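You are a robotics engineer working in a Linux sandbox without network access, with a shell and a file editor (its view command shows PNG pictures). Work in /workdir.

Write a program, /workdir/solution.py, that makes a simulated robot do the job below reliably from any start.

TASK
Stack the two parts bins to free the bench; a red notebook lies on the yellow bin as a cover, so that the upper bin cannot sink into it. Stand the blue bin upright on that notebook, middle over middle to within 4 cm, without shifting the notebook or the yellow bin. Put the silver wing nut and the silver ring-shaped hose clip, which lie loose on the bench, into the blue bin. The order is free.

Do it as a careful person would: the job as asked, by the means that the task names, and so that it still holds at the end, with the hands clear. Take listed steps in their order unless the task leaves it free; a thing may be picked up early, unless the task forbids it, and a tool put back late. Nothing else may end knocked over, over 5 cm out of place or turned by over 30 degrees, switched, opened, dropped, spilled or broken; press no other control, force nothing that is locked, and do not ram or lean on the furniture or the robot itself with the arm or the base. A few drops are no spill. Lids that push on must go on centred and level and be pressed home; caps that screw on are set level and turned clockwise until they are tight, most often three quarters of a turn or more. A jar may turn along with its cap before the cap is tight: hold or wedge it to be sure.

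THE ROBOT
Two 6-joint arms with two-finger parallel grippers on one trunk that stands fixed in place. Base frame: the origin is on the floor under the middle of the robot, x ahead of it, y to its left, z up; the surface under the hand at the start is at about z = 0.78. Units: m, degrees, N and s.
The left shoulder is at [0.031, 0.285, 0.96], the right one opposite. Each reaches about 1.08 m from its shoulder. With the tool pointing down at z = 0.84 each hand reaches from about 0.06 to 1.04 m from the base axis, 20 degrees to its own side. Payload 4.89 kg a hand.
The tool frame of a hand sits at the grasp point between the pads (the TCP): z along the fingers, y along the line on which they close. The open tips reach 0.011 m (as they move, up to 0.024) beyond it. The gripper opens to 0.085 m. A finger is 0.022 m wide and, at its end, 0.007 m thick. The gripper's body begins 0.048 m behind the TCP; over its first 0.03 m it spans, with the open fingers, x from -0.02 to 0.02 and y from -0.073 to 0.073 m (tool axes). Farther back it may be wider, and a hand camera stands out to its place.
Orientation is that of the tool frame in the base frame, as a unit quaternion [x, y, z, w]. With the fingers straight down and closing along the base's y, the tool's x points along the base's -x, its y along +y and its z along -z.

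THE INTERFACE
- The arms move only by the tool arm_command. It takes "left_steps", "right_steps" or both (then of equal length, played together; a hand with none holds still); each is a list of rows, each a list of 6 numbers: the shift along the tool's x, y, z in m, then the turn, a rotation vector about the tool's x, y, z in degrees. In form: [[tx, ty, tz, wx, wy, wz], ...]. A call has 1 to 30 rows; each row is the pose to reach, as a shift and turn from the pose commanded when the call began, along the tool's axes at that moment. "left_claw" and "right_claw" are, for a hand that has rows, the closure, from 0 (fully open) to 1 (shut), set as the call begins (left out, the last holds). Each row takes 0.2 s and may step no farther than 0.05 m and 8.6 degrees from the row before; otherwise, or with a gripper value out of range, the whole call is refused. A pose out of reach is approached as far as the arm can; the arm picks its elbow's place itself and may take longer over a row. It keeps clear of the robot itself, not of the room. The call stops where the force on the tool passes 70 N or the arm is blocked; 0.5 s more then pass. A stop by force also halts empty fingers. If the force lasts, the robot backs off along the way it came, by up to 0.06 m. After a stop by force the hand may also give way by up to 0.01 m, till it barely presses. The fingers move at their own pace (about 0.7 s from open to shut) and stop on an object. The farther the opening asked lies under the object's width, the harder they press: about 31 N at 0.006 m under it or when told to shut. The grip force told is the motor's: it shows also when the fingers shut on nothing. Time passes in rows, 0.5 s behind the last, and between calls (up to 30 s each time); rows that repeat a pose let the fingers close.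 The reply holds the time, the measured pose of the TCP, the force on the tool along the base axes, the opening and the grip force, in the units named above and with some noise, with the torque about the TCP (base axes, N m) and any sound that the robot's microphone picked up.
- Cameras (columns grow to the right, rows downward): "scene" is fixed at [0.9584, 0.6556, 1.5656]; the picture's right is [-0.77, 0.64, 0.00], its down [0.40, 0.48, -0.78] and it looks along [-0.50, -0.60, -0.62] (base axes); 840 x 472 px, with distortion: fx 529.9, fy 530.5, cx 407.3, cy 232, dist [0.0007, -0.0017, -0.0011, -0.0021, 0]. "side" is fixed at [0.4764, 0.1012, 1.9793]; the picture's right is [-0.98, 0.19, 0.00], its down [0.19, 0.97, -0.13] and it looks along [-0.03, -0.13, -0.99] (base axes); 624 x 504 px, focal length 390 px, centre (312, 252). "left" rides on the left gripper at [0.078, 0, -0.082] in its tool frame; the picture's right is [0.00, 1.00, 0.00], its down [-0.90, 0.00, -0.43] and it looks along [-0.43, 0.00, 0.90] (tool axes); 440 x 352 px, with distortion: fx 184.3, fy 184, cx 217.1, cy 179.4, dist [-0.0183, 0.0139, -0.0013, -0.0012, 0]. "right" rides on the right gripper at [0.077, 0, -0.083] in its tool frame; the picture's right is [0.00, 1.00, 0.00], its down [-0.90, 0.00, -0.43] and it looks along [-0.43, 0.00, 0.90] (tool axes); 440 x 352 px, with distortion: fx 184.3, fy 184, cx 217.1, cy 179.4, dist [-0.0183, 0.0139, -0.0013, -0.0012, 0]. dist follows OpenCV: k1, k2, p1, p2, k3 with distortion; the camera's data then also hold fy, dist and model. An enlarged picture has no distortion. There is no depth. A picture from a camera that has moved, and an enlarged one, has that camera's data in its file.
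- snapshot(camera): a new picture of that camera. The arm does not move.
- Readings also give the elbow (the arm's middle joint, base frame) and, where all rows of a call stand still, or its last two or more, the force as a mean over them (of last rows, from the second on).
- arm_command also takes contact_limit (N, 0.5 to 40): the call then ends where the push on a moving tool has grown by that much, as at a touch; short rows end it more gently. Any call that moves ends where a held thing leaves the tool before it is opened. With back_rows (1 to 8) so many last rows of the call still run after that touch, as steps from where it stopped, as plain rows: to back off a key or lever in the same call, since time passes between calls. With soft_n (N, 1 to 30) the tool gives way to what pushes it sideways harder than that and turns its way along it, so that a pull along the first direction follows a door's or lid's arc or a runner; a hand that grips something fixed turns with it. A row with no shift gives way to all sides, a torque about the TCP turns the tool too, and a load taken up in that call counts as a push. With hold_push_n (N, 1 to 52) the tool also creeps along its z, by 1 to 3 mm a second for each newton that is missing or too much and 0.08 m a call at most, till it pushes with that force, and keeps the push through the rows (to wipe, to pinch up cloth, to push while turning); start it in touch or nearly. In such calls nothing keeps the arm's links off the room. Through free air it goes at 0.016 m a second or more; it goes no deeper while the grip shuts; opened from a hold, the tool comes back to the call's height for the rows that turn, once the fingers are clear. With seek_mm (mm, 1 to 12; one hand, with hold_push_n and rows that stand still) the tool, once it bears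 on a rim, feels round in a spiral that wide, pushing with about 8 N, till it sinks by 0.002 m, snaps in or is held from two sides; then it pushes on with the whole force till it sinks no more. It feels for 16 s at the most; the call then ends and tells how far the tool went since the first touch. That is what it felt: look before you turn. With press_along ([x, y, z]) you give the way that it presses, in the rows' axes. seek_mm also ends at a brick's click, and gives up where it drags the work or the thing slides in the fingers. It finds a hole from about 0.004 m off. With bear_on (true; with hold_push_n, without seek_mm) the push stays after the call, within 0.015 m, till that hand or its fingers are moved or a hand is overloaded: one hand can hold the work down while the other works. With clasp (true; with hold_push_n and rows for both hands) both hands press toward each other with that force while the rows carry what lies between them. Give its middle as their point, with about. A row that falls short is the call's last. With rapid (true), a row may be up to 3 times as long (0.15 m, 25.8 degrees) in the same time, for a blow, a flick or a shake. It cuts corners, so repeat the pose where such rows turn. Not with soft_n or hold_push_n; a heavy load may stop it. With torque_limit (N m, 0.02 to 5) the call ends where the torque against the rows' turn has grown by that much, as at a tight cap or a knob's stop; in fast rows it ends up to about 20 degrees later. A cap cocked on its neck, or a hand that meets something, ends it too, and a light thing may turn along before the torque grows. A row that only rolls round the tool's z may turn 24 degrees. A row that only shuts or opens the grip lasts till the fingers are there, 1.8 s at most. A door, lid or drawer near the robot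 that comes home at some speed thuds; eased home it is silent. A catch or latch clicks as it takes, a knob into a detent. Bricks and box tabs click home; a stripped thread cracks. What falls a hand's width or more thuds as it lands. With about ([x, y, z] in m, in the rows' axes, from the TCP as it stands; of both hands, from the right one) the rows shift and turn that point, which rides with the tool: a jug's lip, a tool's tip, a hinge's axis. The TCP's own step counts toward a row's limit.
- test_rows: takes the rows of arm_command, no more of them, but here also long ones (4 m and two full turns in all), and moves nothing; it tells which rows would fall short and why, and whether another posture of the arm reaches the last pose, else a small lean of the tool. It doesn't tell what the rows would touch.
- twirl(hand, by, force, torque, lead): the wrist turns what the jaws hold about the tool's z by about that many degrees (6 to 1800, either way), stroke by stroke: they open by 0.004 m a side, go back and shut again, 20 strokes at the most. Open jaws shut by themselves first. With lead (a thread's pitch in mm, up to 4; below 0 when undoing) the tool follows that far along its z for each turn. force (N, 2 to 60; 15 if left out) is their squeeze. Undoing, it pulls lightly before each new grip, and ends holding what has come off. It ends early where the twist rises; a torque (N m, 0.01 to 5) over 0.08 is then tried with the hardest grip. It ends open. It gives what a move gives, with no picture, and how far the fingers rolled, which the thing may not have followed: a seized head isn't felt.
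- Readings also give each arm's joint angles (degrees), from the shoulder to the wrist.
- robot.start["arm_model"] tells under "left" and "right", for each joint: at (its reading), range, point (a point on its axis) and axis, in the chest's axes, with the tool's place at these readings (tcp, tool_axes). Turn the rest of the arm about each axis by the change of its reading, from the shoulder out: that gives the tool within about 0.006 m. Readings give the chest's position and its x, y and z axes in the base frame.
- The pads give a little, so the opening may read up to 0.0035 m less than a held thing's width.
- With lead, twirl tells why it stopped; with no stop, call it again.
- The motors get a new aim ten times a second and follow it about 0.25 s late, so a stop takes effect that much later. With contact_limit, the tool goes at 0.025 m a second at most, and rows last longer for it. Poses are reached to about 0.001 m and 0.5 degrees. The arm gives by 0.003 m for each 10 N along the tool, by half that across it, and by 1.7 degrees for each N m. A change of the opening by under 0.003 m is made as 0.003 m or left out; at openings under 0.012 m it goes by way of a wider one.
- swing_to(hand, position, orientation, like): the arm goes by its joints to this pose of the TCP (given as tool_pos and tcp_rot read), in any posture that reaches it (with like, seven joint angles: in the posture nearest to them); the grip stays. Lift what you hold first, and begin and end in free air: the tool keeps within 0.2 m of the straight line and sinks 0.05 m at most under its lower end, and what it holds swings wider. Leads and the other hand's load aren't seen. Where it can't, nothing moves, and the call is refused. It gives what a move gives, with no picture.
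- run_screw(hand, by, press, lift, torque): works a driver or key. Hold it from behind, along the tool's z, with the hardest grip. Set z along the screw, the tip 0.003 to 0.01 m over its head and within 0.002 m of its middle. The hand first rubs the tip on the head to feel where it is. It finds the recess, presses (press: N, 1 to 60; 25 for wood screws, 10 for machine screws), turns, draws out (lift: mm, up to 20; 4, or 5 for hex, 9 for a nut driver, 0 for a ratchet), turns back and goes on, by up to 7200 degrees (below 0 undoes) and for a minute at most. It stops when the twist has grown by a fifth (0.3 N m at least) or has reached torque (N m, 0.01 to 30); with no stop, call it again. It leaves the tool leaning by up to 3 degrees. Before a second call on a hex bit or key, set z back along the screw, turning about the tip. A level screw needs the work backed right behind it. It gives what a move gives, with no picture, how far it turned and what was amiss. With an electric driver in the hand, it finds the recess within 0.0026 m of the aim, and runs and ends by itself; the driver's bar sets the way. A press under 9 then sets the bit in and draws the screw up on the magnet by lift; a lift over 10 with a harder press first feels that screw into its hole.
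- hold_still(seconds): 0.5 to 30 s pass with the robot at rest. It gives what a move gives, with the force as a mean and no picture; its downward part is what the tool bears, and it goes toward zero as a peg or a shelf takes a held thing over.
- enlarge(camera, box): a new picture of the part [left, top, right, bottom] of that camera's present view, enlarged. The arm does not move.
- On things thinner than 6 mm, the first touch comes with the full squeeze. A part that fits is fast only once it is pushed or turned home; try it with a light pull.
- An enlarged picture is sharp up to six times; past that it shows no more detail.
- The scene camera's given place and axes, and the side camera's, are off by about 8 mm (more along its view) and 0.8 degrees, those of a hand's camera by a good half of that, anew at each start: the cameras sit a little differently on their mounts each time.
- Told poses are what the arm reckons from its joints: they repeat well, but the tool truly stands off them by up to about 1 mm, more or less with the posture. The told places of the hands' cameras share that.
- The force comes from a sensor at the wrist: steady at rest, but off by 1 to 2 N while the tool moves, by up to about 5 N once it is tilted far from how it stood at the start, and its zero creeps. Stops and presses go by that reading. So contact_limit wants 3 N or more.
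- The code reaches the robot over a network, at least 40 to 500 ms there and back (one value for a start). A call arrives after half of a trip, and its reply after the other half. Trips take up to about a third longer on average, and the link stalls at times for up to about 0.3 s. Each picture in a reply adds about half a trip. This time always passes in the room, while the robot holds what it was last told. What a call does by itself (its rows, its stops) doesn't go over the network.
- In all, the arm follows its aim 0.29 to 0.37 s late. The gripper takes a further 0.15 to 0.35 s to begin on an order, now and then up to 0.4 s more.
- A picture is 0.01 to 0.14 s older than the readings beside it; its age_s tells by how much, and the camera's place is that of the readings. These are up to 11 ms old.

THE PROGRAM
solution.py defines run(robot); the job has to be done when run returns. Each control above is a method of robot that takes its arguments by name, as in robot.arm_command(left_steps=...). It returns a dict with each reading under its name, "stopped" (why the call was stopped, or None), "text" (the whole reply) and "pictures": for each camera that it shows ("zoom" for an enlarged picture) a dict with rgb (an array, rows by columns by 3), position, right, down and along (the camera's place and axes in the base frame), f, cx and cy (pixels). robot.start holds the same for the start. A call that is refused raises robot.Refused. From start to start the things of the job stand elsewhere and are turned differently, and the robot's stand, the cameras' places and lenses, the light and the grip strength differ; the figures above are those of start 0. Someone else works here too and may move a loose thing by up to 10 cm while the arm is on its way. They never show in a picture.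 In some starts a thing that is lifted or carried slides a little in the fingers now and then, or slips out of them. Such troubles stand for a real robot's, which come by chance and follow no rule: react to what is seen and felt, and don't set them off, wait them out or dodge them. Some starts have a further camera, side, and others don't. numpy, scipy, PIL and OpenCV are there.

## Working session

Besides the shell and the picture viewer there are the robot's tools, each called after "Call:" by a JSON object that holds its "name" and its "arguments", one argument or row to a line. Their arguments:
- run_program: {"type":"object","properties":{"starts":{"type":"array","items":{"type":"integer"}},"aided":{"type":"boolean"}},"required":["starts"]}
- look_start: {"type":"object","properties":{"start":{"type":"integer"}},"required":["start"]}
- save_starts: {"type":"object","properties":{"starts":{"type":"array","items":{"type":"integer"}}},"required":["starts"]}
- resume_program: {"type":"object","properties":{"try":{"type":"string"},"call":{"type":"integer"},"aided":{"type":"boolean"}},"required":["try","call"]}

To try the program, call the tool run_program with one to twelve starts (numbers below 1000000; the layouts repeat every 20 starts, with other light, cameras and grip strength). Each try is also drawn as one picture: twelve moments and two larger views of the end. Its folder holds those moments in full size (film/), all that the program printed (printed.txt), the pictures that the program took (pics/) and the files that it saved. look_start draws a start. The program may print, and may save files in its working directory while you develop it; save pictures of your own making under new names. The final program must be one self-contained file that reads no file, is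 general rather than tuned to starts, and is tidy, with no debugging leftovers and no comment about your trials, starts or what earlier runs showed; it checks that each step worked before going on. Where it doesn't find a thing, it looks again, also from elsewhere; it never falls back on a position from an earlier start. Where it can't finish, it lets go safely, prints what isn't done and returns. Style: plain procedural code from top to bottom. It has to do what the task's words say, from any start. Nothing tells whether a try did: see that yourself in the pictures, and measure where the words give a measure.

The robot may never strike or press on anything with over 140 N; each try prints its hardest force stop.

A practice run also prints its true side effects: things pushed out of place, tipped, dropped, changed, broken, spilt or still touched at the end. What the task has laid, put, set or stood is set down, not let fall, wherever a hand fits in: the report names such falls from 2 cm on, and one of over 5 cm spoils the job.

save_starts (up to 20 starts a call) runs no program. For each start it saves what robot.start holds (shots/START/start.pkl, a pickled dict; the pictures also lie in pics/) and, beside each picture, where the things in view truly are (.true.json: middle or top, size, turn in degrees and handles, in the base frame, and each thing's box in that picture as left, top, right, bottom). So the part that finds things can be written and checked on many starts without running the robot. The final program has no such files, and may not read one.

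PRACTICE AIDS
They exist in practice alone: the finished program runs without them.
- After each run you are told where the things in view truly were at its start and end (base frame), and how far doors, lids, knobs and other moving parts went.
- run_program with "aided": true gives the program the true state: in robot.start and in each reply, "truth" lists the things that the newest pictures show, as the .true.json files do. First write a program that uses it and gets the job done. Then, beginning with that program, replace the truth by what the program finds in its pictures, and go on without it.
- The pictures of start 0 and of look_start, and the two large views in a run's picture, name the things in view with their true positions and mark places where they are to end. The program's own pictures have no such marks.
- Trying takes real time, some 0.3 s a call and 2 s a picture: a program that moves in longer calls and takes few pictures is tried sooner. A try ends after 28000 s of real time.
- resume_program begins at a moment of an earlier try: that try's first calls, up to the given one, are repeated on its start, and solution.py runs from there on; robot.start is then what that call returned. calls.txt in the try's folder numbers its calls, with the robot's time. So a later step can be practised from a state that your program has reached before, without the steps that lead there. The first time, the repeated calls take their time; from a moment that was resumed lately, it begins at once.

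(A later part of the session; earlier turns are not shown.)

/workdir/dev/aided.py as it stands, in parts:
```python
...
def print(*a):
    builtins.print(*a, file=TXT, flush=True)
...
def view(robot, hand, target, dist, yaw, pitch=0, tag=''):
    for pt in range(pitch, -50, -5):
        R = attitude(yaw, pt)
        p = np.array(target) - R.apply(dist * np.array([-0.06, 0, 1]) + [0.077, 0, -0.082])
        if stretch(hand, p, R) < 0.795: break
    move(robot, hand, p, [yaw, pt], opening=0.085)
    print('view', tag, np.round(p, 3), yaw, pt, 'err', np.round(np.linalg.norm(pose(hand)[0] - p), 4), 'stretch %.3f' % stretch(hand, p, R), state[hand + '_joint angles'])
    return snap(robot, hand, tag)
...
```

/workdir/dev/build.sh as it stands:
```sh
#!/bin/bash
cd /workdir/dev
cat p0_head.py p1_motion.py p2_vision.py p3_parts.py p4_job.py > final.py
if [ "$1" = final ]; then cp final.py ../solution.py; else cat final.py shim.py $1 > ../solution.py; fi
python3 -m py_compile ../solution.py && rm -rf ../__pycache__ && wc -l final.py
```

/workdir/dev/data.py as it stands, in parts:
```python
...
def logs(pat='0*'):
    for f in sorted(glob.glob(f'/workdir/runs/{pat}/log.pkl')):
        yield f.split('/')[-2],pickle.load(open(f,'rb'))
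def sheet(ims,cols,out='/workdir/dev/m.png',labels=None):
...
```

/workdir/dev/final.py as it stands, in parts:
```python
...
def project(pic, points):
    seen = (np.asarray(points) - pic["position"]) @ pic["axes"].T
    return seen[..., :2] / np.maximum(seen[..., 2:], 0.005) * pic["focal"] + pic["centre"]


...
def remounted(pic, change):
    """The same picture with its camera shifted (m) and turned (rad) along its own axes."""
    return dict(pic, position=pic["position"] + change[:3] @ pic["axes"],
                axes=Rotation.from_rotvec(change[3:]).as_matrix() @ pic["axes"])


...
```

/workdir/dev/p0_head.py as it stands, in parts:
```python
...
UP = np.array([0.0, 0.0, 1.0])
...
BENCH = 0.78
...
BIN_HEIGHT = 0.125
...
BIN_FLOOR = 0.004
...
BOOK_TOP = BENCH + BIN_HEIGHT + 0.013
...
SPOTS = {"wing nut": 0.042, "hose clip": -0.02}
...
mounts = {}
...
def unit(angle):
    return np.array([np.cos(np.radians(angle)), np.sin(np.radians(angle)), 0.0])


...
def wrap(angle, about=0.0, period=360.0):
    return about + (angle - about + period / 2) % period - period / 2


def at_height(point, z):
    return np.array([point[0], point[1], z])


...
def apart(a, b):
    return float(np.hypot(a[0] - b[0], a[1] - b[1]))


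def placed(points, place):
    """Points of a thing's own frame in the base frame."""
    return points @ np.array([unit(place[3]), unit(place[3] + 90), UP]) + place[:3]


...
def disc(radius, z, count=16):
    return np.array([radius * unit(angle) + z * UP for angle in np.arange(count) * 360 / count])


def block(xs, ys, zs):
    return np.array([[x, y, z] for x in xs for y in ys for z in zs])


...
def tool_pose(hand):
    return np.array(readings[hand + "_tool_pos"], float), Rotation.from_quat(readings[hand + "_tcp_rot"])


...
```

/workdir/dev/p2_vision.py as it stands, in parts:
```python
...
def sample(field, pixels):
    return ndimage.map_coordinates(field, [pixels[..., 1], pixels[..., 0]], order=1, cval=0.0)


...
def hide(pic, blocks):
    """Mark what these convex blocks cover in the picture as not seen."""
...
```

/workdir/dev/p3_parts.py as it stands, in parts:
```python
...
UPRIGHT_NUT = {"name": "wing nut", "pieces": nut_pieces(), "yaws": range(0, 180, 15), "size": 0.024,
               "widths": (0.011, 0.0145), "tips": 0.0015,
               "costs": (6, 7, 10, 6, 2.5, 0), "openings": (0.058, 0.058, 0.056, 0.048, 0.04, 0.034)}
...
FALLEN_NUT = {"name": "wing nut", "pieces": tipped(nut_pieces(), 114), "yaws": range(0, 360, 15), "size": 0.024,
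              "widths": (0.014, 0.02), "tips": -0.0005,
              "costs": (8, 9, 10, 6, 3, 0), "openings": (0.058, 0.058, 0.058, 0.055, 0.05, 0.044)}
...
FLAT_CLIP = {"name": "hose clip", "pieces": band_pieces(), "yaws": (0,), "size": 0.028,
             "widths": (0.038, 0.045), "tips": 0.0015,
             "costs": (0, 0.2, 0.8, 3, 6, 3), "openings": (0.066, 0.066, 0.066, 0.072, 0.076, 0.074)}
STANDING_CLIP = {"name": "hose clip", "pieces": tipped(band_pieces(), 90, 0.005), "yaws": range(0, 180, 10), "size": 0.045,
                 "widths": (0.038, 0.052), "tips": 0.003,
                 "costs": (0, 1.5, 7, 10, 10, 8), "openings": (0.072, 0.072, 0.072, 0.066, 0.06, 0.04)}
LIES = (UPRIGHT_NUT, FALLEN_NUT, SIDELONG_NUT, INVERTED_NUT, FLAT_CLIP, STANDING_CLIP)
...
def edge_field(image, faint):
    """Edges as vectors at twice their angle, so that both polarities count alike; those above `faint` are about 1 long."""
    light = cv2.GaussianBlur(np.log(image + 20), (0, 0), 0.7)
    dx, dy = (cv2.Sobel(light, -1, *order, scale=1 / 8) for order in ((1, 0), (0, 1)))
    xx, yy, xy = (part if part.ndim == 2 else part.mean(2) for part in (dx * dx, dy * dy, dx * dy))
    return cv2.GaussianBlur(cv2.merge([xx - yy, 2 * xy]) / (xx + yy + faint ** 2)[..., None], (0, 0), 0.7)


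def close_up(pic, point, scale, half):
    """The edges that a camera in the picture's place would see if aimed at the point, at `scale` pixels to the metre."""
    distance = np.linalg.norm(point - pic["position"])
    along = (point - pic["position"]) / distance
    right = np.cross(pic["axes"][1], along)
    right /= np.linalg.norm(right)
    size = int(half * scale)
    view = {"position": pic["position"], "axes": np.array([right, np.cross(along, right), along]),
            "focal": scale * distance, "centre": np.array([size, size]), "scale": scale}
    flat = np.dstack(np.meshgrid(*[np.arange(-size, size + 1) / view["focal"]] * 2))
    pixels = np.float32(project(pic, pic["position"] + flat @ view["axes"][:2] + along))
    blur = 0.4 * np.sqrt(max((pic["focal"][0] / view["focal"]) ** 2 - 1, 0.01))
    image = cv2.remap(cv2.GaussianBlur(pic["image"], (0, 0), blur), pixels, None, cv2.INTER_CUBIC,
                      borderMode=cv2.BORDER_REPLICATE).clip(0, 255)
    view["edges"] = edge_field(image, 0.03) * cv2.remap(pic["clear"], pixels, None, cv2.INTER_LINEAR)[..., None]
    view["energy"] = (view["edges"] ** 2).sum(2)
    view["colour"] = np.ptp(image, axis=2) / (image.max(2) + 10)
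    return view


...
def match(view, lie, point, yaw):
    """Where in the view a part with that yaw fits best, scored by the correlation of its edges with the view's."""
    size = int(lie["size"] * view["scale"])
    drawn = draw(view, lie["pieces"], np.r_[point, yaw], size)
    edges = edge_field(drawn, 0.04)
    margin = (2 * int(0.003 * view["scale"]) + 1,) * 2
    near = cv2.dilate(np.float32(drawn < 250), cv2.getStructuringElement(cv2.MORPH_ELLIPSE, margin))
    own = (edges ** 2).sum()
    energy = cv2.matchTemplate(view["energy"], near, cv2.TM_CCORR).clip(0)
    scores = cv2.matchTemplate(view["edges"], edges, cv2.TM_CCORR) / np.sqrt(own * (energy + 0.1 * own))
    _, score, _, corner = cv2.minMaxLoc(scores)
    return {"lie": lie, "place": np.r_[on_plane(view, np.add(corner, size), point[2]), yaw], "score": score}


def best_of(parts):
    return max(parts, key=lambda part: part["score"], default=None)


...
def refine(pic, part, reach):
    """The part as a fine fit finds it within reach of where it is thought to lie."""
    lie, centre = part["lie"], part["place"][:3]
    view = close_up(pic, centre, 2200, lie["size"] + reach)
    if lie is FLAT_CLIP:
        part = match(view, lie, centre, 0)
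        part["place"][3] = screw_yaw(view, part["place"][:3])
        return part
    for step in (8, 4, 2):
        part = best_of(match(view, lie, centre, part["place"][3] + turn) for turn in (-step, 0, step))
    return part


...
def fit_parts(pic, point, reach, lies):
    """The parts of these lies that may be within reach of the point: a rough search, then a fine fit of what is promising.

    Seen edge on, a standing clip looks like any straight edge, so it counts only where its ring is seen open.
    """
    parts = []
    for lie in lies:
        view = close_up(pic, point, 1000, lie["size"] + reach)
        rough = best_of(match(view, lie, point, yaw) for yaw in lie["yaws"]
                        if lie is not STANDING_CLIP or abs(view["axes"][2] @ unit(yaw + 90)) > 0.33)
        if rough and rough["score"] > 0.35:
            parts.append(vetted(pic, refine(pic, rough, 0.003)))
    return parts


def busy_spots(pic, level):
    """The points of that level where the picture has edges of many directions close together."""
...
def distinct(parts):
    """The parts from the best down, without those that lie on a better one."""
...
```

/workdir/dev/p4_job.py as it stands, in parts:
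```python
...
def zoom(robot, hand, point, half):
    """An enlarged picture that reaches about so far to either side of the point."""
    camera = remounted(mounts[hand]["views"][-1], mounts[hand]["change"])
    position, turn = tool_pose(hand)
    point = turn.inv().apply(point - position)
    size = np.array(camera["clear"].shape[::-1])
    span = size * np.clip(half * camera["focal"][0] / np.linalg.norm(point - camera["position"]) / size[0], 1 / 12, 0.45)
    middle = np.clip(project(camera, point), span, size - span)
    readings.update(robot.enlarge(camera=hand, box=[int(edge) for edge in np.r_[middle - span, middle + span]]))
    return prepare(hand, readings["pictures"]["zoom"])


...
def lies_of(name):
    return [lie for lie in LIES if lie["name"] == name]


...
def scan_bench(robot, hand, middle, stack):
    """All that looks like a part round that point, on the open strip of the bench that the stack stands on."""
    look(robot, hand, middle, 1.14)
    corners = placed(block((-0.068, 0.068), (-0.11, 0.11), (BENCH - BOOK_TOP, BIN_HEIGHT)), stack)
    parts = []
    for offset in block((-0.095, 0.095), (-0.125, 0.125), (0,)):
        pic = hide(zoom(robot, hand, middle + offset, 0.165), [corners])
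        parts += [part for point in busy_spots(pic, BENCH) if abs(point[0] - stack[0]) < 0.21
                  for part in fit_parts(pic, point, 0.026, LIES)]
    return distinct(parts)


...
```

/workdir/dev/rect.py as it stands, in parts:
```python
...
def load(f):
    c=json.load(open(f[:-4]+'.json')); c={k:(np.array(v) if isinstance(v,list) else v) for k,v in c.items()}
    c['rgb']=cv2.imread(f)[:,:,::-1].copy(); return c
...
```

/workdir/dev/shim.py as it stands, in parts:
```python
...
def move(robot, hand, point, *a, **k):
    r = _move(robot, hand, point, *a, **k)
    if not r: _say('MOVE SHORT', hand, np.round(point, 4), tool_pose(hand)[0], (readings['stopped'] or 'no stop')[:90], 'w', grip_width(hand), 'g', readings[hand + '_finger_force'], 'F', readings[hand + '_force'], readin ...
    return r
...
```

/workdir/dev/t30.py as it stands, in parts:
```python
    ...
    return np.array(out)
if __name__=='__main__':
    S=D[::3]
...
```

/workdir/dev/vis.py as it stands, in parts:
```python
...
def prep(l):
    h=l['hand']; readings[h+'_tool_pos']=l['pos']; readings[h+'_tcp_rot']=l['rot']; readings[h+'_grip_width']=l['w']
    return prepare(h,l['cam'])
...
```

```bash
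cd /workdir && cat dev/data.py; cat dev/vis.py; cat dev/t23.py; sed -n '/put_in_bin wing/,/plan_grasp/p' runs/021_start37/log.txt | cut -c1-250
```

```text
import pickle,glob,numpy as np,cv2
def logs(pat='0*'):
    for f in sorted(glob.glob(f'/workdir/runs/{pat}/log.pkl')):
        yield f.split('/')[-2],pickle.load(open(f,'rb'))
def sheet(ims,cols,out='/workdir/dev/m.png',labels=None):
    h=max(i.shape[0] for i in ims); w=max(i.shape[1] for i in ims); rows=(len(ims)+cols-1)//cols
    M=np.zeros((rows*h,cols*w,3),np.uint8)
    for k,im in enumerate(ims):
        im=np.ascontiguousarray(np.clip(im,0,255).astype(np.uint8))
        if im.ndim==2: im=cv2.cvtColor(im,cv2.COLOR_GRAY2RGB)
        if labels: cv2.putText(im,str(labels[k]),(3,12),0,0.4,(0,255,0),1)
        M[k//cols*h:k//cols*h+im.shape[0],k%cols*w:k%cols*w+im.shape[1]]=im
    cv2.imwrite(out,M[:,:,::-1])
exec(open('/workdir/dev/final.py').read())
def prep(l):
    h=l['hand']; readings[h+'_tool_pos']=l['pos']; readings[h+'_tcp_rot']=l['rot']; readings[h+'_grip_width']=l['w']
    return prepare(h,l['cam'])
def overlay(pic,faces,place,col=(0,255,0)):
    im=pic['image'].copy(); im[pic['clear']<0.5]=im[pic['clear']<0.5]*0.6+np.array([60,0,60])
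    if place is not None:
        pts,n,_=outline(pic,faces,place)
        for u,v in project(pic,placed(pts,place)): im[int(round(v)),int(round(u))]=col
    return im
def truths(s):
    import json,glob
    T={}
    for f in glob.glob(f'/workdir/shots/{s}/pics/*.true.json'):
        d=json.load(open(f))
        for t in (d if isinstance(d,list) else d.get('things',d.get('truth',[]))): T[t['name']]=t
    return T
# look_closer pictures re-scored
from data import *
exec(open('vis.py').read())
for name,L in list(logs('019_start[123][1234578]'))+list(logs('014*'))+list(logs('010_start6')):
    mounts.clear(); out=[]
    for l in L:
        if 'dist' in l['cam'] and l['w']<0.084: continue
        pic=prep(l)
        if 'dist' in l['cam'] or l['tag'].split('/')[-1] not in('look_closer',): continue
        for n in SPOTS:
            t=l['truth'].get(n)
            if not t: continue
            z=BENCH if t['centre'][2]<0.85 else BOOK_TOP+BIN_FLOOR; pt=at_height(t['centre'],z)
            if np.abs(project(pic,pt)-[220,176]).max()>70 or t['centre'][2]<0.7: continue
            r=best_of(fit_parts(pic,pt,0.012,lies_of(n)))
            out.append('%s%s:%.2f'%(n[0],'B' if z>0.8 else '',r['score'] if r else 0)+('(%d)'%t['tilt'] if t['tilt'] else ''))
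    print(name,*out)
  60.2  > put_in_bin wing nut [ 0.5794  0.0497  0.918  90.0224] [ 0.5756  0.046   0.918  90.0692]
  60.2   > find_part wing nut [ 0.5756  0.046   0.918  90.0692] {}
  60.2    > scan_bench left [0.5756 0.366  0.78  ] [ 0.5756  0.046   0.918  90.0692]
  63.5     look = (array([0.5823, 0.3658, 1.14  ]), [-8.9, 2.0, 0.0, 88.4, 90.4, 89.8, -8.9])
  63.5    scan_bench = (<hose4 0.42 [  0.559   0.315   0.78  265.   ] err 14.6> <wing1 0.34 [ 0.71   0.404  0.78  55.   ] err 287.6> <wing1 0.32 [  0.718   0.295   0.78  135.   ] err 300.8> <wing1 0.30 [ 0.785  0.406  0.78  54.   ] err 362.8> <wing0 
  63.5     fits (<wing1 0.31 [ 0.71   0.405  0.78  53.   ] err 287.6> <wing2 0.28 [ 0.71   0.406  0.78  47.   ] err 287.8>)
  63.5    look_closer = None
  63.5     fits (<wing0 0.26 [ 0.706  0.283  0.78  19.   ] err 292.5> <wing1 0.31 [  0.718   0.295   0.78  135.   ] err 300.7> <wing2 0.29 [  0.718   0.293   0.78  143.   ] err 301.5>)
  63.5    look_closer = None
  63.5    > scan_bin left [ 0.5756  0.046   0.918  90.0692]
  73.7     look = (array([0.6041, 0.046 , 1.1388]), [22.8, 21.5, 0.0, 64.8, 86.3, 90.1, 22.8])
  73.7    scan_bin = (<wing0 0.35 [0.627 0.102 0.922 4.   ] err 331.0> <wing3 0.32 [0.663 0.013 0.922 0.   ] err 423.6> <wing1 0.26 [  0.685  -0.015   0.922 111.   ] err 460.2> <hose5 0.26 [ 0.691  0.097  0.922 98.   ] err 268.7> <hose5 0.25 [ 0.692 
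  73.7     fits (<wing0 0.26 [0.627 0.102 0.922 5.   ] err 330.9> <wing3 0.21 [ 0.623  0.098  0.922 17.   ] err 331.1>)
  73.7    look_closer = None
  73.7     fits (<wing0 0.15 [ 0.648  0.024  0.922 -2.   ] err 406.9> <wing1 0.19 [  0.651   0.007   0.922 183.   ] err 423.0> <wing2 0.21 [  0.65    0.01    0.922 197.   ] err 419.4> <wing3 0.35 [0.663 0.014 0.922 4.   ] err 423.2>)
  73.7    look_closer = None
  73.7    > scan_bench left [0.4556 0.166  0.78  ] [ 0.5756  0.046   0.918  90.0692]
  82.6     look = (array([0.462 , 0.1661, 1.1401]), [15.8, -5.0, 0.0, 95.2, 90.4, 89.9, 15.8])
  82.6    scan_bench = (<wing0 0.65 [ 0.423  0.362  0.78  56.   ] err 2.7> <hose4 0.61 [  0.555   0.331   0.78  355.   ] err 2.3> <wing2 0.30 [  0.545   0.298   0.78  154.   ] err 137.2> <wing0 0.29 [ 0.514  0.125  0.78  -4.   ] err 255.1> <wing2 0.2
  82.6     fits (<wing0 0.61 [ 0.423  0.363  0.78  58.   ] err 2.6> <wing3 0.29 [ 0.422  0.357  0.78  54.   ] err 7.4>)
  82.6    look_closer = <wing0 0.61 [ 0.423  0.363  0.78  58.   ] err 2.6>
  82.6   find_part = <wing0 0.61 [ 0.423  0.363  0.78  58.   ] err 2.6>
  82.6   plan_grasp = ((58 0) 0.034 0)
```

```bash
cd /workdir/dev && cat > t31.py <<'E'
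from data import *
exec(open('vis.py').read())
name,L=next(logs('021_start37'))
ims=[];lab=[]
for l in L:
    if 'dist' in l['cam'] and l['w']<0.084: continue
    pic=prep(l)
    if 62<l['t']<64 and 'dist' not in l['cam'] and len(ims)<4:
        im=pic['image'].copy(); im[pic['clear']<0.5]*=0.6
        for p in busy_spots(pic,BENCH):
            u,v=project(pic,p+0.008*UP); cv2.circle(im,(int(u),int(v)),8,(255,0,0),1)
        ims.append(im);lab.append(l['tag'][-20:])
sheet(ims,2,labels=lab)
E
python3 t31.py
```

```text
(no output)
```

View /workdir/dev/m.png

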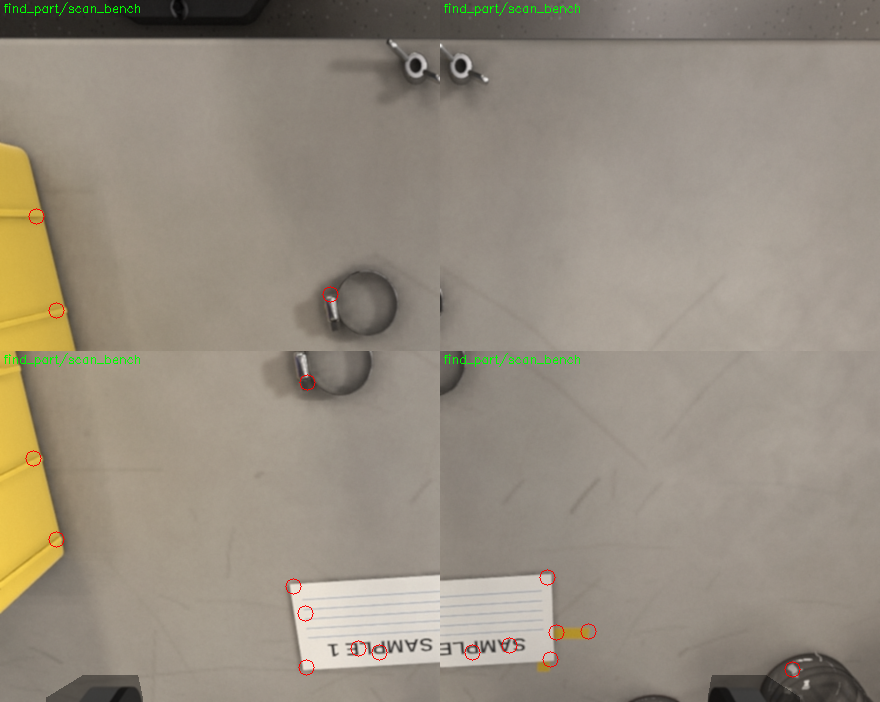

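```bash
cd /workdir/dev && cat > t32.py <<'E'
from data import *
exec(open('vis.py').read())
ims=[];lab=[]
for pat,ts in (('021_start41',(233.7,249.2,254.2,354.3)),('021_start35',(130.4,143.8,176.1,187.4))):
  name,L=next(logs(pat)); mounts.clear()
  for l in L:
    if 'dist' in l['cam'] and l['w']<0.084: continue
    pic=prep(l)
    if any(abs(l['t']-t)<0.06 for t in ts) and 'dist' not in l['cam']:
        t=l['truth']['hose clip']; c=at_height(np.array(t['centre'])+0.0035*unit(t['yaw']+90),BENCH)
        part=refine(pic,{'lie':FLAT_CLIP,'place':np.r_[c,0]},0.012)
        im=pic['image'].copy(); im[pic['clear']<0.5]*=0.6
        for z in (0.001,0.0105):
            for u,v in project(pic,disc(0.0205,z,40)+part['place'][:3]): cv2.circle(im,(int(u),int(v)),1,(255,0,0),-1)
            for u,v in project(pic,disc(0.0205,z,40)+c): cv2.circle(im,(int(u),int(v)),1,(0,255,0),-1)
        ims.append(im[40:312,70:370]);lab.append('%.0f %.2f %d/%d'%(l['t'],part['score'],part['place'][3],t['yaw']))
sheet(ims,4,labels=lab)
E
python3 t32.py
```

```text
(no output)
```

View /workdir/dev/m.png

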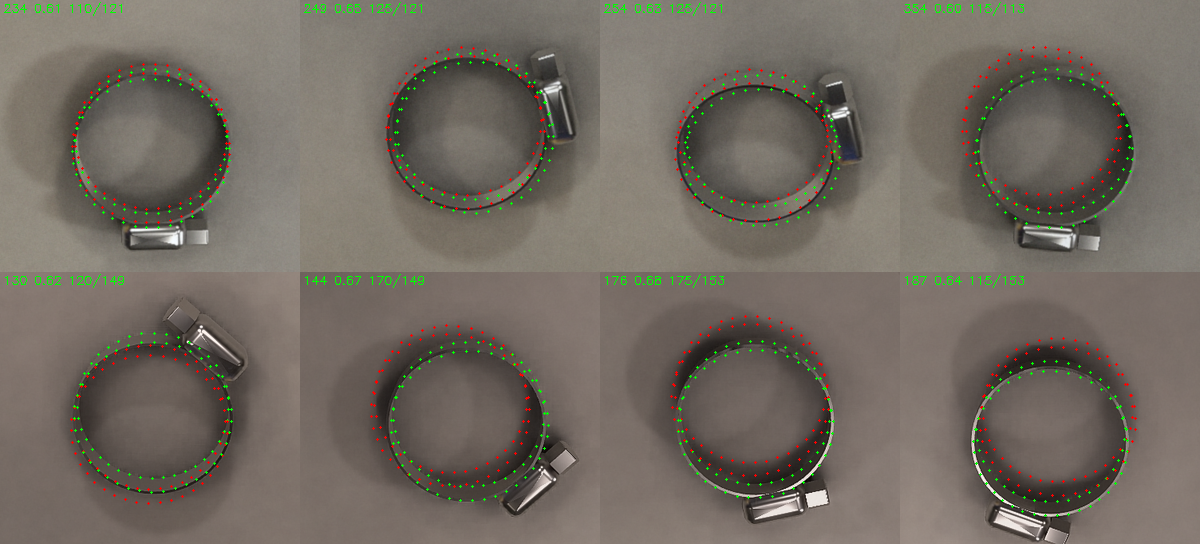

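```bash
cd /workdir/dev && cat > t33.py <<'E'
# collect close-ups of parts with truth
from data import *
exec(open('vis.py').read())
S=[]
for name,L in logs('0[012]*'):
    if int(name[:3])<8: continue
    mounts.clear()
    for i,l in enumerate(L):
        if 'dist' in l['cam'] and l['w']<0.084: continue
        try: pic=prep(l)
        except Exception as e: print(name,e); break
        tag=l['tag'].split('/')[-1]
        if 'dist' in l['cam'] or tag.startswith('scan'): continue
        for n in SPOTS:
            t=l['truth'].get(n)
            if not t or t['centre'][2]<0.7 or t['centre'][2]>0.95: continue
            z=BENCH if t['centre'][2]<0.85 else BOOK_TOP+BIN_FLOOR
            c=at_height(np.array(t['centre'])+(0.0035*unit(t['yaw']+90) if n=='hose clip' else 0),z)
            if np.abs(project(pic,c)-[220,176]).max()>60: continue
            p=dict(pic,image=pic['image'].astype(np.uint8),clear=pic['clear'].astype(np.uint8))
            S.append(dict(run=name,tag=tag,name=n,c=c,yaw=t['yaw'],tilt=t['tilt'],pic=p,t=l['t']))
pickle.dump(S,open('/tmp/close.pkl','wb'))
import collections; print(collections.Counter((s['name'],s['tag']) for s in S))
E
time python3 t33.py
```

```text
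Counter({('wing nut', 'look_closer'): 220, ('wing nut', 'pick_part'): 128, ('hose clip', 'pick_part'): 125, ('hose clip', 'look_closer'): 120, ('hose clip', 'hover_over_part'): 25, ('wing nut', 'hover_over_part'): 23, ('wing nut', ''): 2})
real	1m31.034s
user	1m27.829s
sys	0m5.147s
```

```bash
cd /workdir/dev && cat > t34.py <<'E'
import sys
from data import *
exec(open('vis.py').read())
S=[s for s in pickle.load(open('/tmp/close.pkl','rb')) if s['name']=='hose clip' and s['tilt']<10 and s['c'][2]<0.8]
for s in S: s['pic']=dict(s['pic'],image=np.float32(s['pic']['image']),clear=np.float32(s['pic']['clear']))
HP=[0]
def edge_field(image, faint):
    light = cv2.GaussianBlur(np.log(image + 20), (0, 0), 0.7)
    if HP[0]: light = light - HP[1]*cv2.GaussianBlur(light,(0,0),HP[0])
    dx, dy = (cv2.Sobel(light, -1, *order, scale=1 / 8) for order in ((1, 0), (0, 1)))
    xx, yy, xy = (part if part.ndim == 2 else part.mean(2) for part in (dx * dx, dy * dy, dx * dy))
    return cv2.GaussianBlur(cv2.merge([xx - yy, 2 * xy]) / (xx + yy + faint ** 2)[..., None], (0, 0), 0.7)
def ev(label):
    rng=np.random.default_rng(0); E=[];Y=[];Sc=[]
    for s in S:
        p=refine(s['pic'],{'lie':FLAT_CLIP,'place':np.r_[s['c']+np.r_[rng.normal(0,0.002,2),0],0]},0.012)
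        E.append(1000*apart(p['place'],s['c']));Y.append(abs(wrap(p['place'][3]-s['yaw'])));Sc.append(p['score'])
    E,Y,Sc=map(np.array,(E,Y,Sc))
    print(label,len(S),'err med %.1f p90 %.1f max %.1f n>4 %d'%(np.median(E),np.quantile(E,.9),E.max(),(E>4).sum()),'yaw med %.0f n>20 %d n>40 %d'%(np.median(Y),(Y>20).sum(),(Y>40).sum()),'score med %.2f p5 %.2f min %.2f'%(np.median(Sc),np.quantile(Sc,.05),Sc.min()),flush=True)
if __name__=='__main__':
  for hp in ((0,0),(2,1),(3,1),(5,1),(3,0.8),(8,1)):
    HP[:]=hp; ev(hp)
E
time python3 t34.py
```

```text
(0, 0) 214 err med 1.8 p90 5.9 max 9.6 n>4 35 yaw med 4 n>20 17 n>40 7 score med 0.63 p5 0.57 min 0.54
(2, 1) 214 err med 1.6 p90 2.7 max 5.0 n>4 5 yaw med 4 n>20 0 n>40 0 score med 0.70 p5 0.62 min 0.55
(3, 1) 214 err med 1.6 p90 2.7 max 5.0 n>4 4 yaw med 4 n>20 1 n>40 0 score med 0.70 p5 0.63 min 0.57
(5, 1) 214 err med 1.5 p90 2.6 max 5.1 n>4 5 yaw med 4 n>20 0 n>40 0 score med 0.71 p5 0.64 min 0.60
(3, 0.8) 214 err med 1.6 p90 2.7 max 4.7 n>4 4 yaw med 4 n>20 0 n>40 0 score med 0.71 p5 0.64 min 0.58
(8, 1) 214 err med 1.6 p90 2.8 max 6.4 n>4 10 yaw med 4 n>20 2 n>40 0 score med 0.70 p5 0.63 min 0.60
real	0m26.722s
user	0m26.201s
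sys	0m0.676s
```

```bash
cd /workdir/dev && python3 - <<'E'
import re
s=open('p3_parts.py').read()
s=s.replace('''    """Edges as vectors at twice their angle, so that both polarities count alike; those above `faint` are about 1 long."""
    light = cv2.GaussianBlur(np.log(image + 20), (0, 0), 0.7)
''','''    """Edges as vectors at twice their angle, so that both polarities count alike; those above `faint` are about 1 long.

    Soft edges, as shadows have them, are mostly taken out.
    """
    light = cv2.GaussianBlur(np.log(image + 20), (0, 0), 0.7)
    light -= SOFT[1] * cv2.GaussianBlur(light, (0, 0), SOFT[0])
''')
open('/tmp/p3_hp.py','w').write(s)
E
cat p0_head.py p1_motion.py p2_vision.py /tmp/p3_hp.py p4_job.py > /tmp/final_hp.py
cat > t35.py <<'E'
# collect scan pictures
from data import *
exec(open('vis.py').read())
S=[]
for name,L in logs('0[012]*'):
    if int(name[:3])<10: continue
    mounts.clear()
    for i,l in enumerate(L):
        if 'dist' in l['cam'] and l['w']<0.084: continue
        pic=prep(l)
        tag=l['tag'].split('/')[-1]
        if 'dist' in l['cam'] or not tag.startswith('scan'): continue
        T=l['truth']
        if 'bin of washers' not in T or T['bin of washers']['centre'][2]<0.95: continue
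        b=T['bin of washers']; stack=np.r_[b['centre'][:2],BOOK_TOP,b['yaw']]
        if tag=='scan_bench': hide(pic,[placed(block((-0.068, 0.068), (-0.11, 0.11), (BENCH - BOOK_TOP, BIN_HEIGHT)), stack)])
        p=dict(pic,image=pic['image'].astype(np.uint8),clear=pic['clear'].astype(np.uint8))
        S.append(dict(run=name,tag=tag,stack=stack,pic=p,t=l['t'],T={n:T.get(n) for n in SPOTS}))
pickle.dump(S,open('/tmp/scan.pkl','wb'))
import collections; print(collections.Counter(s['tag'] for s in S))
E
time python3 t35.py
cat > t36.py <<'E'
import sys,pickle,numpy as np,cv2
cv2.setNumThreads(1)
exec(open('/tmp/final_hp.py').read())
SOFT=eval(sys.argv[1])
S=[s for s in pickle.load(open('/tmp/close.pkl','rb')) if s['name']=='wing nut']
rng=np.random.default_rng(0); R=[]
for s in S:
    pic=dict(s['pic'],image=np.float32(s['pic']['image']),clear=np.float32(s['pic']['clear']))
    p=best_of(fit_parts(pic,s['c']+np.r_[rng.normal(0,0.002,2),0],0.012,lies_of('wing nut')))
    if p is None: R.append((s['tilt'],99,99,0,-1,s['tag']=='look_closer',s['c'][2]>0.8)); continue
    R.append((s['tilt'],1000*apart(p['place'],s['c']),abs(wrap(p['place'][3]-s['yaw'],0,180)),p['score'],[l is p['lie'] for l in LIES].index(True),s['tag']=='look_closer',s['c'][2]>0.8))
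R=np.array(R,float)
for lab,m in (('upright',R[:,0]<10),('fallen',R[:,0]>=10)):
  for l2,m2 in (('closer',(R[:,5]==1)&(R[:,6]==0)),('inbin',R[:,6]==1),('track',(R[:,5]==0)&(R[:,6]==0))):
    r=R[m&m2]
    if len(r): print(SOFT,lab,l2,len(r),'err med %.1f p95 %.1f max %.1f'%(np.median(r[:,1]),np.quantile(r[:,1],.95),r[:,1].max()),'yaw n>15 %d'%(r[:,2]>15).sum(),'score med %.2f p5 %.2f min %.2f'%(np.median(r[:,3]),np.quantile(r[:,3],.05),r[:,3].min()),'lies',np.bincount(r[:,4].astype(int)+1))
E
(python3 t36.py "(3,0)" > /tmp/a.txt & python3 t36.py "(3,0.8)" > /tmp/b.txt; wait; python3 t36.py "(5,1)" > /tmp/c.txt & python3 t36.py "(4,0.6)" > /tmp/d.txt; wait); cat /tmp/[abcd].txt
```

```text
Counter({'scan_bench': 1344, 'scan_bin': 58})
(3, 0) upright closer 151 err med 2.2 p95 4.5 max 23.3 yaw n>15 2 score med 0.54 p5 0.43 min 0.28 lies [  0 149   0   2]
(3, 0) upright inbin 43 err med 1.1 p95 2.8 max 3.8 yaw n>15 0 score med 0.64 p5 0.61 min 0.59 lies [ 0 43]
(3, 0) upright track 139 err med 1.3 p95 2.5 max 21.8 yaw n>15 2 score med 0.53 p5 0.43 min 0.20 lies [  0 138   0   1]
(3, 0) fallen closer 13 err med 3.6 p95 7.0 max 7.3 yaw n>15 0 score med 0.56 p5 0.47 min 0.41 lies [0 0 7 6]
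(3, 0) fallen inbin 13 err med 1.3 p95 6.6 max 6.6 yaw n>15 0 score med 0.67 p5 0.46 min 0.41 lies [ 0  0  3  0 10]
(3, 0) fallen track 14 err med 4.8 p95 5.5 max 5.8 yaw n>15 0 score med 0.46 p5 0.44 min 0.44 lies [0 0 8 6]
(3, 0.8) upright closer 151 err med 2.4 p95 23.7 max 99.0 yaw n>15 9 score med 0.57 p5 0.27 min 0.00 lies [  4 142   4   1]
(3, 0.8) upright inbin 43 err med 1.1 p95 3.1 max 3.8 yaw n>15 0 score med 0.70 p5 0.61 min 0.61 lies [ 0 42  0  0  1]
(3, 0.8) upright track 139 err med 1.3 p95 2.8 max 28.1 yaw n>15 2 score med 0.54 p5 0.43 min 0.22 lies [  0 137   2]
(3, 0.8) fallen closer 13 err med 3.4 p95 6.8 max 6.9 yaw n>15 0 score med 0.60 p5 0.53 min 0.50 lies [0 0 7 6]
(3, 0.8) fallen inbin 13 err med 1.2 p95 11.3 max 18.3 yaw n>15 0 score med 0.66 p5 0.47 min 0.43 lies [ 0  0  3  0 10]
(3, 0.8) fallen track 14 err med 4.7 p95 5.5 max 5.6 yaw n>15 0 score med 0.54 p5 0.49 min 0.49 lies [0 0 8 6]
(5, 1) upright closer 151 err med 2.5 p95 62.2 max 99.0 yaw n>15 18 score med 0.53 p5 0.11 min 0.00 lies [  8 134   7   2]
(5, 1) upright inbin 43 err med 1.1 p95 3.0 max 4.1 yaw n>15 0 score med 0.66 p5 0.57 min 0.56 lies [ 0 43]
(5, 1) upright track 139 err med 1.3 p95 18.9 max 99.0 yaw n>15 7 score med 0.49 p5 0.21 min 0.00 lies [  2 131   3   1   2]
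(5, 1) fallen closer 13 err med 3.4 p95 6.8 max 6.9 yaw n>15 0 score med 0.60 p5 0.48 min 0.44 lies [0 0 7 6]
(5, 1) fallen inbin 13 err med 1.1 p95 9.9 max 15.4 yaw n>15 0 score med 0.62 p5 0.46 min 0.45 lies [ 0  0  2  1 10]
(5, 1) fallen track 14 err med 4.7 p95 5.5 max 5.8 yaw n>15 0 score med 0.49 p5 0.45 min 0.44 lies [0 0 8 6]
(4, 0.6) upright closer 151 err med 2.3 p95 14.5 max 99.0 yaw n>15 8 score med 0.57 p5 0.35 min 0.00 lies [  1 143   3   4]
(4, 0.6) upright inbin 43 err med 1.1 p95 3.1 max 3.8 yaw n>15 0 score med 0.67 p5 0.61 min 0.59 lies [ 0 43]
(4, 0.6) upright track 139 err med 1.3 p95 2.7 max 23.0 yaw n>15 2 score med 0.55 p5 0.43 min 0.19 lies [  0 137   2]
(4, 0.6) fallen closer 13 err med 3.4 p95 6.8 max 6.9 yaw n>15 0 score med 0.61 p5 0.52 min 0.48 lies [0 0 7 6]
(4, 0.6) fallen inbin 13 err med 1.2 p95 10.0 max 15.2 yaw n>15 0 score med 0.61 p5 0.45 min 0.42 lies [ 0  0  2  1 10]
(4, 0.6) fallen track 14 err med 4.7 p95 5.5 max 5.8 yaw n>15 0 score med 0.53 p5 0.49 min 0.48 lies [0 0 8 6]
real	1m39.557s
user	1m35.849s
sys	0m5.778s
```

```bash
cd /workdir/dev && python3 - <<'E'
s=open('p3_parts.py').read()
s=s.replace('''def edge_field(image, faint):
    """Edges as vectors at twice their angle, so that both polarities count alike; those above `faint` are about 1 long."""
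    light = cv2.GaussianBlur(np.log(image + 20), (0, 0), 0.7)
''','''def edge_field(image, faint, crisp=0.0):
    """Edges as vectors at twice their angle, so that both polarities count alike.

    Those above `faint` are about 1 long; `crisp` is the share by which soft edges, as of shadows, are taken out.
    """
    light = cv2.GaussianBlur(np.log(image + 20), (0, 0), 0.7)
    light -= crisp * cv2.GaussianBlur(light, (0, 0), 3)
''')
s=s.replace("def close_up(pic, point, scale, half):","def close_up(pic, point, scale, half, crisp=0.0):")
s=s.replace('''"centre": np.array([size, size]), "scale": scale}''','''"centre": np.array([size, size]), "scale": scale, "crisp": crisp}''')
s=s.replace('''edge_field(image, 0.03) * cv2.remap''','''edge_field(image, 0.03, crisp) * cv2.remap''')
s=s.replace('''    edges = edge_field(drawn, 0.04)
    margin''','''    edges = edge_field(drawn, 0.04, view["crisp"])
    margin''')
s=s.replace('''view = close_up(pic, centre, 2200, lie["size"] + reach)
    if lie is FLAT_CLIP''','''view = close_up(pic, centre, 2200, lie["size"] + reach, CR if lie is FLAT_CLIP else 0)
    if lie is FLAT_CLIP''')
s=s.replace('''view = close_up(pic, point, 1000, lie["size"] + reach)''','''view = close_up(pic, point, 1000, lie["size"] + reach, CR2 if lie is FLAT_CLIP else 0)''')
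open('/tmp/p3_hp.py','w').write(s)
E
cat p0_head.py p1_motion.py p2_vision.py /tmp/p3_hp.py p4_job.py > /tmp/final_hp.py
cat > t37.py <<'E'
import sys,pickle,numpy as np,cv2
cv2.setNumThreads(1)
exec(open('/tmp/final_hp.py').read())
CR,CR2,REACH=eval(sys.argv[1])
S=pickle.load(open('/tmp/scan.pkl','rb'))
T=[];F=[]
for s in S:
    pic=dict(s['pic'],image=np.float32(s['pic']['image']),clear=np.float32(s['pic']['clear']))
    z=BENCH if s['tag']=='scan_bench' else BOOK_TOP+BIN_FLOOR
    parts=distinct([p for pt in busy_spots(pic,z) if abs(pt[0]-s['stack'][0])<0.21 for p in fit_parts(pic,pt,REACH,[FLAT_CLIP])])
    t=s['T']['hose clip']; c=None
    if t and abs(t['centre'][2]-z)<0.03: c=at_height(np.array(t['centre'])+0.0035*unit(t['yaw']+90),z)
    if c is not None and t['tilt']<10:
        uv=project(pic,c)
        if 45<uv[0]<395 and 45<uv[1]<307 and sample(pic['clear'],uv[None])[0]>0.5:
            near=best_of([p for p in parts if apart(p['place'],c)<0.03])
            T.append((near['score'] if near else 0,1000*apart(near['place'],c) if near else 99,abs(wrap(near['place'][3]-t['yaw'])) if near else 0,s['run'],s['t']))
    F+=[(p['score'],s['run'],s['t'],np.round(p['place'],3)) for p in parts if c is None or apart(p['place'],c)>0.035]
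A=np.array([t[:3] for t in T])
print(sys.argv[1],len(T),'true med %.2f p5 %.2f'%(np.median(A[:,0]),np.quantile(A[:,0],.05)),'low',np.sort(A[:,0])[:8].round(2),'err>5',(A[:,1]>5).sum(),'yaw>25',(A[:,2]>25).sum())
print('  lowest',[t[3:] for t in sorted(T)[:5]])
print('  false',[(round(f[0],2),)+f[1:] for f in sorted(F,key=lambda f:-f[0])[:6]])
E
time (python3 t37.py "(0,0,0.026)" > /tmp/a.txt & python3 t37.py "(0.8,0,0.032)" > /tmp/b.txt; wait; python3 t37.py "(0.8,0.8,0.032)" > /tmp/c.txt & python3 t37.py "(0,0,0.032)" > /tmp/d.txt; wait); cat /tmp/[abcd].txt
```

```text
(0,0,0.026) 163 true med 0.61 p5 0.44 low [0.36 0.37 0.37 0.4  0.41 0.41 0.42 0.43] err>5 22 yaw>25 17
  lowest [('019_start17', 93.7), ('019_start17', 157.2), ('019_start17', 60.2), ('021_start37', 151.2), ('021_start37', 116.0)]
  false [(np.float32(0.3), '015_start6', 277.0, array([ 0.846, -0.066,  0.78 , 30.   ])), (np.float32(0.3), '015_start6', 254.1, array([8.36e-01, 1.22e-01, 7.80e-01, 3.25e+02])), (np.float32(0.29), '010_start6', 322.3, array([ 0.846, -0.064,  0.78 , 20.   ])), (np.float32(0.29), '010_start6', 303.5, array([8.35e-01, 1.23e-01, 7.80e-01, 3.20e+02])), (np.float32(0.28), '019_start26', 807.8, array([  0.898,   0.545,   0.78 , 245.   ])), (np.float32(0.28), '015_start6', 254.1, array([0.869, 0.21 , 0.78 , 0.   ]))]
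(0.8,0,0.032) 163 true med 0.61 p5 0.37 low [0.12 0.13 0.13 0.14 0.14 0.15 0.35 0.36] err>5 17 yaw>25 7
  lowest [('021_start37', 151.2), ('021_start37', 63.5), ('019_start17', 157.2), ('021_start37', 116.0), ('019_start17', 93.7)]
  false [(np.float32(0.35), '019_start27', 162.7, array([ 0.872,  0.47 ,  0.78 , 20.   ])), (np.float32(0.34), '019_start27', 248.2, array([ 0.872,  0.471,  0.78 , 10.   ])), (np.float32(0.34), '019_start27', 113.0, array([ 0.872,  0.47 ,  0.78 , 15.   ])), (np.float32(0.34), '019_start27', 72.4, array([ 0.871,  0.471,  0.78 , 10.   ])), (np.float32(0.33), '015_start6', 277.0, array([ 0.846, -0.066,  0.78 , 40.   ])), (np.float32(0.33), '010_start7', 182.6, array([ 0.868,  0.475,  0.78 , 25.   ]))]
(0.8,0.8,0.032) 163 true med 0.63 p5 0.54 low [0.5  0.52 0.53 0.53 0.53 0.53 0.54 0.54] err>5 4 yaw>25 0
  lowest [('016_start10', 139.5), ('019_start22', 64.7), ('019_start22', 174.0), ('021_start42', 113.3), ('017_start17', 174.0)]
  false [(np.float32(0.35), '019_start27', 113.0, array([ 0.873,  0.47 ,  0.78 , 20.   ])), (np.float32(0.34), '019_start27', 162.7, array([ 0.872,  0.471,  0.78 , 15.   ])), (np.float32(0.34), '019_start27', 206.2, array([ 0.871,  0.471,  0.78 , 10.   ])), (np.float32(0.33), '010_start7', 182.6, array([ 0.868,  0.475,  0.78 , 25.   ])), (np.float32(0.33), '015_start6', 277.0, array([ 0.846, -0.066,  0.78 , 40.   ])), (np.float32(0.32), '019_start26', 643.2, array([  0.899,   0.546,   0.78 , 250.   ]))]
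(0,0,0.032) 163 true med 0.60 p5 0.42 low [0.36 0.37 0.37 0.39 0.4  0.41 0.41 0.42] err>5 29 yaw>25 20
  lowest [('019_start17', 93.7), ('019_start17', 157.2), ('019_start17', 60.2), ('021_start40', 71.4), ('021_start37', 151.2)]
  false [(np.float32(0.3), '015_start6', 277.0, array([ 0.846, -0.066,  0.78 , 30.   ])), (np.float32(0.3), '015_start6', 254.1, array([8.36e-01, 1.22e-01, 7.80e-01, 3.25e+02])), (np.float32(0.29), '010_start6', 322.3, array([ 0.846, -0.064,  0.78 , 20.   ])), (np.float32(0.29), '010_start6', 303.5, array([8.35e-01, 1.23e-01, 7.80e-01, 3.20e+02])), (np.float32(0.28), '019_start26', 807.8, array([  0.898,   0.545,   0.78 , 245.   ])), (np.float32(0.28), '015_start6', 254.1, array([0.869, 0.21 , 0.78 , 0.   ]))]
real	4m51.062s
user	8m39.691s
sys	0m36.579s
```

```bash
cd /workdir/dev && cp /tmp/p3_hp.py p3_parts.py && python3 - <<'E'
s=open('p3_parts.py').read()
s=s.replace('lie["size"] + reach, CR if lie is FLAT_CLIP else 0)','lie["size"] + reach, lie["crisp"])')
s=s.replace('lie["size"] + reach, CR2 if lie is FLAT_CLIP else 0)','lie["size"] + reach, lie["crisp"])')
s=s.replace('''"widths": (0.011, 0.0145), "tips": 0.0015,''','''"crisp": 0.0, "widths": (0.011, 0.0145), "tips": 0.0015,''')
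s=s.replace('''"widths": (0.014, 0.02), "tips": -0.0005,''','''"crisp": 0.0, "widths": (0.014, 0.02), "tips": -0.0005,''')
s=s.replace('''"widths": (0.038, 0.045), "tips": 0.0015,''','''"crisp": 0.8, "widths": (0.038, 0.045), "tips": 0.0015,''')
s=s.replace('''"widths": (0.038, 0.052), "tips": 0.003,''','''"crisp": 0.0, "widths": (0.038, 0.052), "tips": 0.003,''')
open('p3_parts.py','w').write(s)
s=open('p4_job.py').read()
s=s.replace('''    span = size * np.clip(half * camera["focal"][0] / np.linalg.norm(point - camera["position"]) / size[0], 1 / 12, 0.45)
''','''    depth = (point - camera["position"]) @ camera["axes"][2]
    span = size * np.clip(half * camera["focal"][0] / depth / size[0], 1 / 12, 0.45)
''')
s=s.replace("fit_parts(pic, point, 0.026, LIES)","fit_parts(pic, point, 0.03, LIES)")
s=s.replace("middle + offset, 0.165)","middle + offset, 0.17)")
open('p4_job.py','w').write(s)
E
./build.sh && cat > t38.py <<'E'
# coverage of the four scan tiles on the bench (synthetic)
import numpy as np,cv2
from data import *
exec(open('vis.py').read())
name,L=next(logs('021_start37'))
for l in L:
    if 'dist' in l['cam'] and l['w']<0.084: continue
    pic=prep(l)
    if abs(l['t']-63.5)<0.06 and 'dist' in l['cam']: break
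hand='left'; middle=np.array([0.5756,0.366,0.78])
camera = remounted(mounts[hand]["views"][-1], mounts[hand]["change"]); position, turn = tool_pose(hand)
xs,ys=np.mgrid[-0.3:0.3:0.002,-0.4:0.4:0.002]; P=np.dstack([xs,ys,0*xs])+middle
cover=np.zeros(xs.shape)
for offset in block((-0.095, 0.095), (-0.125, 0.125), (0,)):
    point = turn.inv().apply(middle+offset - position); size = np.array(camera["clear"].shape[::-1])
    depth = (point - camera["position"]) @ camera["axes"][2]
    span = size * np.clip(0.17 * camera["focal"][0] / depth / size[0], 1 / 12, 0.45)
    mid = np.clip(project(camera, point), span, size - span)
    uv=project(camera,turn.inv().apply(P.reshape(-1,3)-position)).reshape(*xs.shape,2)
    b=0.02*camera['focal'][0]/np.linalg.norm(point-camera['position'])
    cover+=np.all(np.abs(uv-mid)<span-b,axis=2)
    print(mid,span)
im=np.dstack([cover*60]*3); 
for x in (-0.21,-0.17,0,0.21): im[int((x+0.3)/0.002),:,0]=255
for y in (-0.245,0,0.25): im[:,int((y+0.4)/0.002),1]=255
sheet([cv2.resize(im,None,fx=2,fy=2,interpolation=0)],1)
E
python3 t38.py
```

```text
1057 final.py
[156.28142787  75.86018445] [80.53246919 64.42597535]
[274.76734416  76.16321776] [80.61060208 64.48848166]
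[166.60614471 160.74256276] [66.50923788 53.20739031]
[264.45168545 161.0607876 ] [66.56252012 53.2500161 ]
```

View /workdir/dev/m.png

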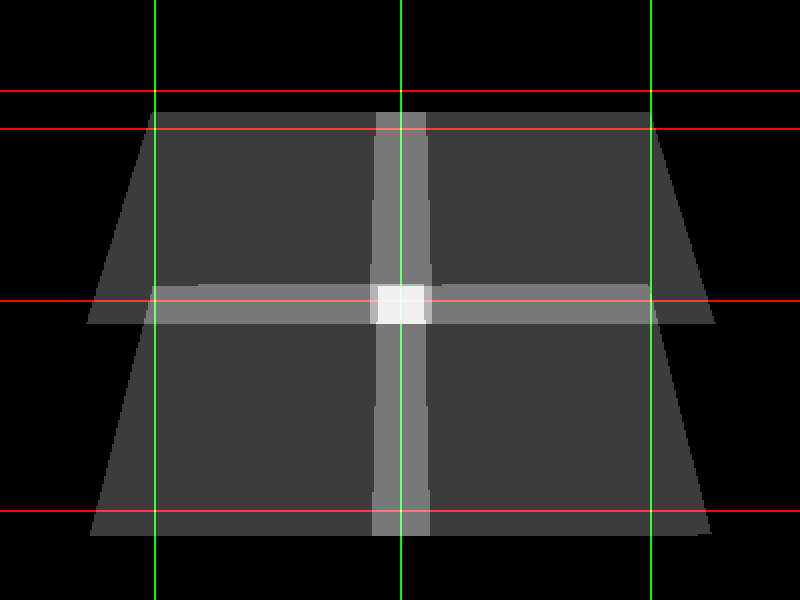

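```bash
cd /workdir && ls runs/019_start26; ls runs | tr '\n' ' '; echo; grep -l "left the tool" runs/*/log.txt | wc -l; grep -H "left the tool" runs/*/log.txt | sed -E 's/runs\///; s/\/log.txt://; s/stopped in row.* w / w /; s/ F \[.*//; s/ +/ /g; s/MOVE SHORT //' | awk '{print}' | python3 -c "
import sys,re
for l in sys.stdin:
    m=re.findall(r'\[([^\]]*)\]',l); z=float(m[1].split()[2])
    if z>0.85: print(l.strip())
"
```

```text
calls.txt
film
film.png
log.pkl
log.txt
pics
printed.txt
solution.py
002_start0 003_start14 004_start13 005_start2 005_start4 005_start7 006_start1 006_start12 006_start17 006_start2 006_start3 006_start7 007_start0 007_start12 007_start2 007_start7 008_start0 008_start12 008_start2 008_start7 009_start0 010_start1 010_start12 010_start2 010_start3 010_start4 010_start5 010_start6 010_start7 011_start5 012_start5 013_start5 014_start13 015_start12 015_start3 015_start5 015_start6 015_start7 015_start9 016_start10 016_start11 016_start6 016_start8 017_start11 017_start13 017_start14 017_start15 017_start16 017_start17 017_start18 017_start19 018_start17 019_start17 019_start20 019_start21 019_start22 019_start23 019_start24 019_start25 019_start26 019_start27 019_start28 019_start29 019_start30 020_start20 020_start26 021_start31 021_start32 021_start33 021_start34 021_start35 021_start36 021_start37 021_start38 021_start39 021_start40 021_start41 021_start42 
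26Traceback (most recent call last):
  File "<string>", line 4, in <module>
    m=re.findall(r'\[([^\]]*)\]',l); z=float(m[1].split()[2])
                                             ~^^^
IndexError: list index out of range
```

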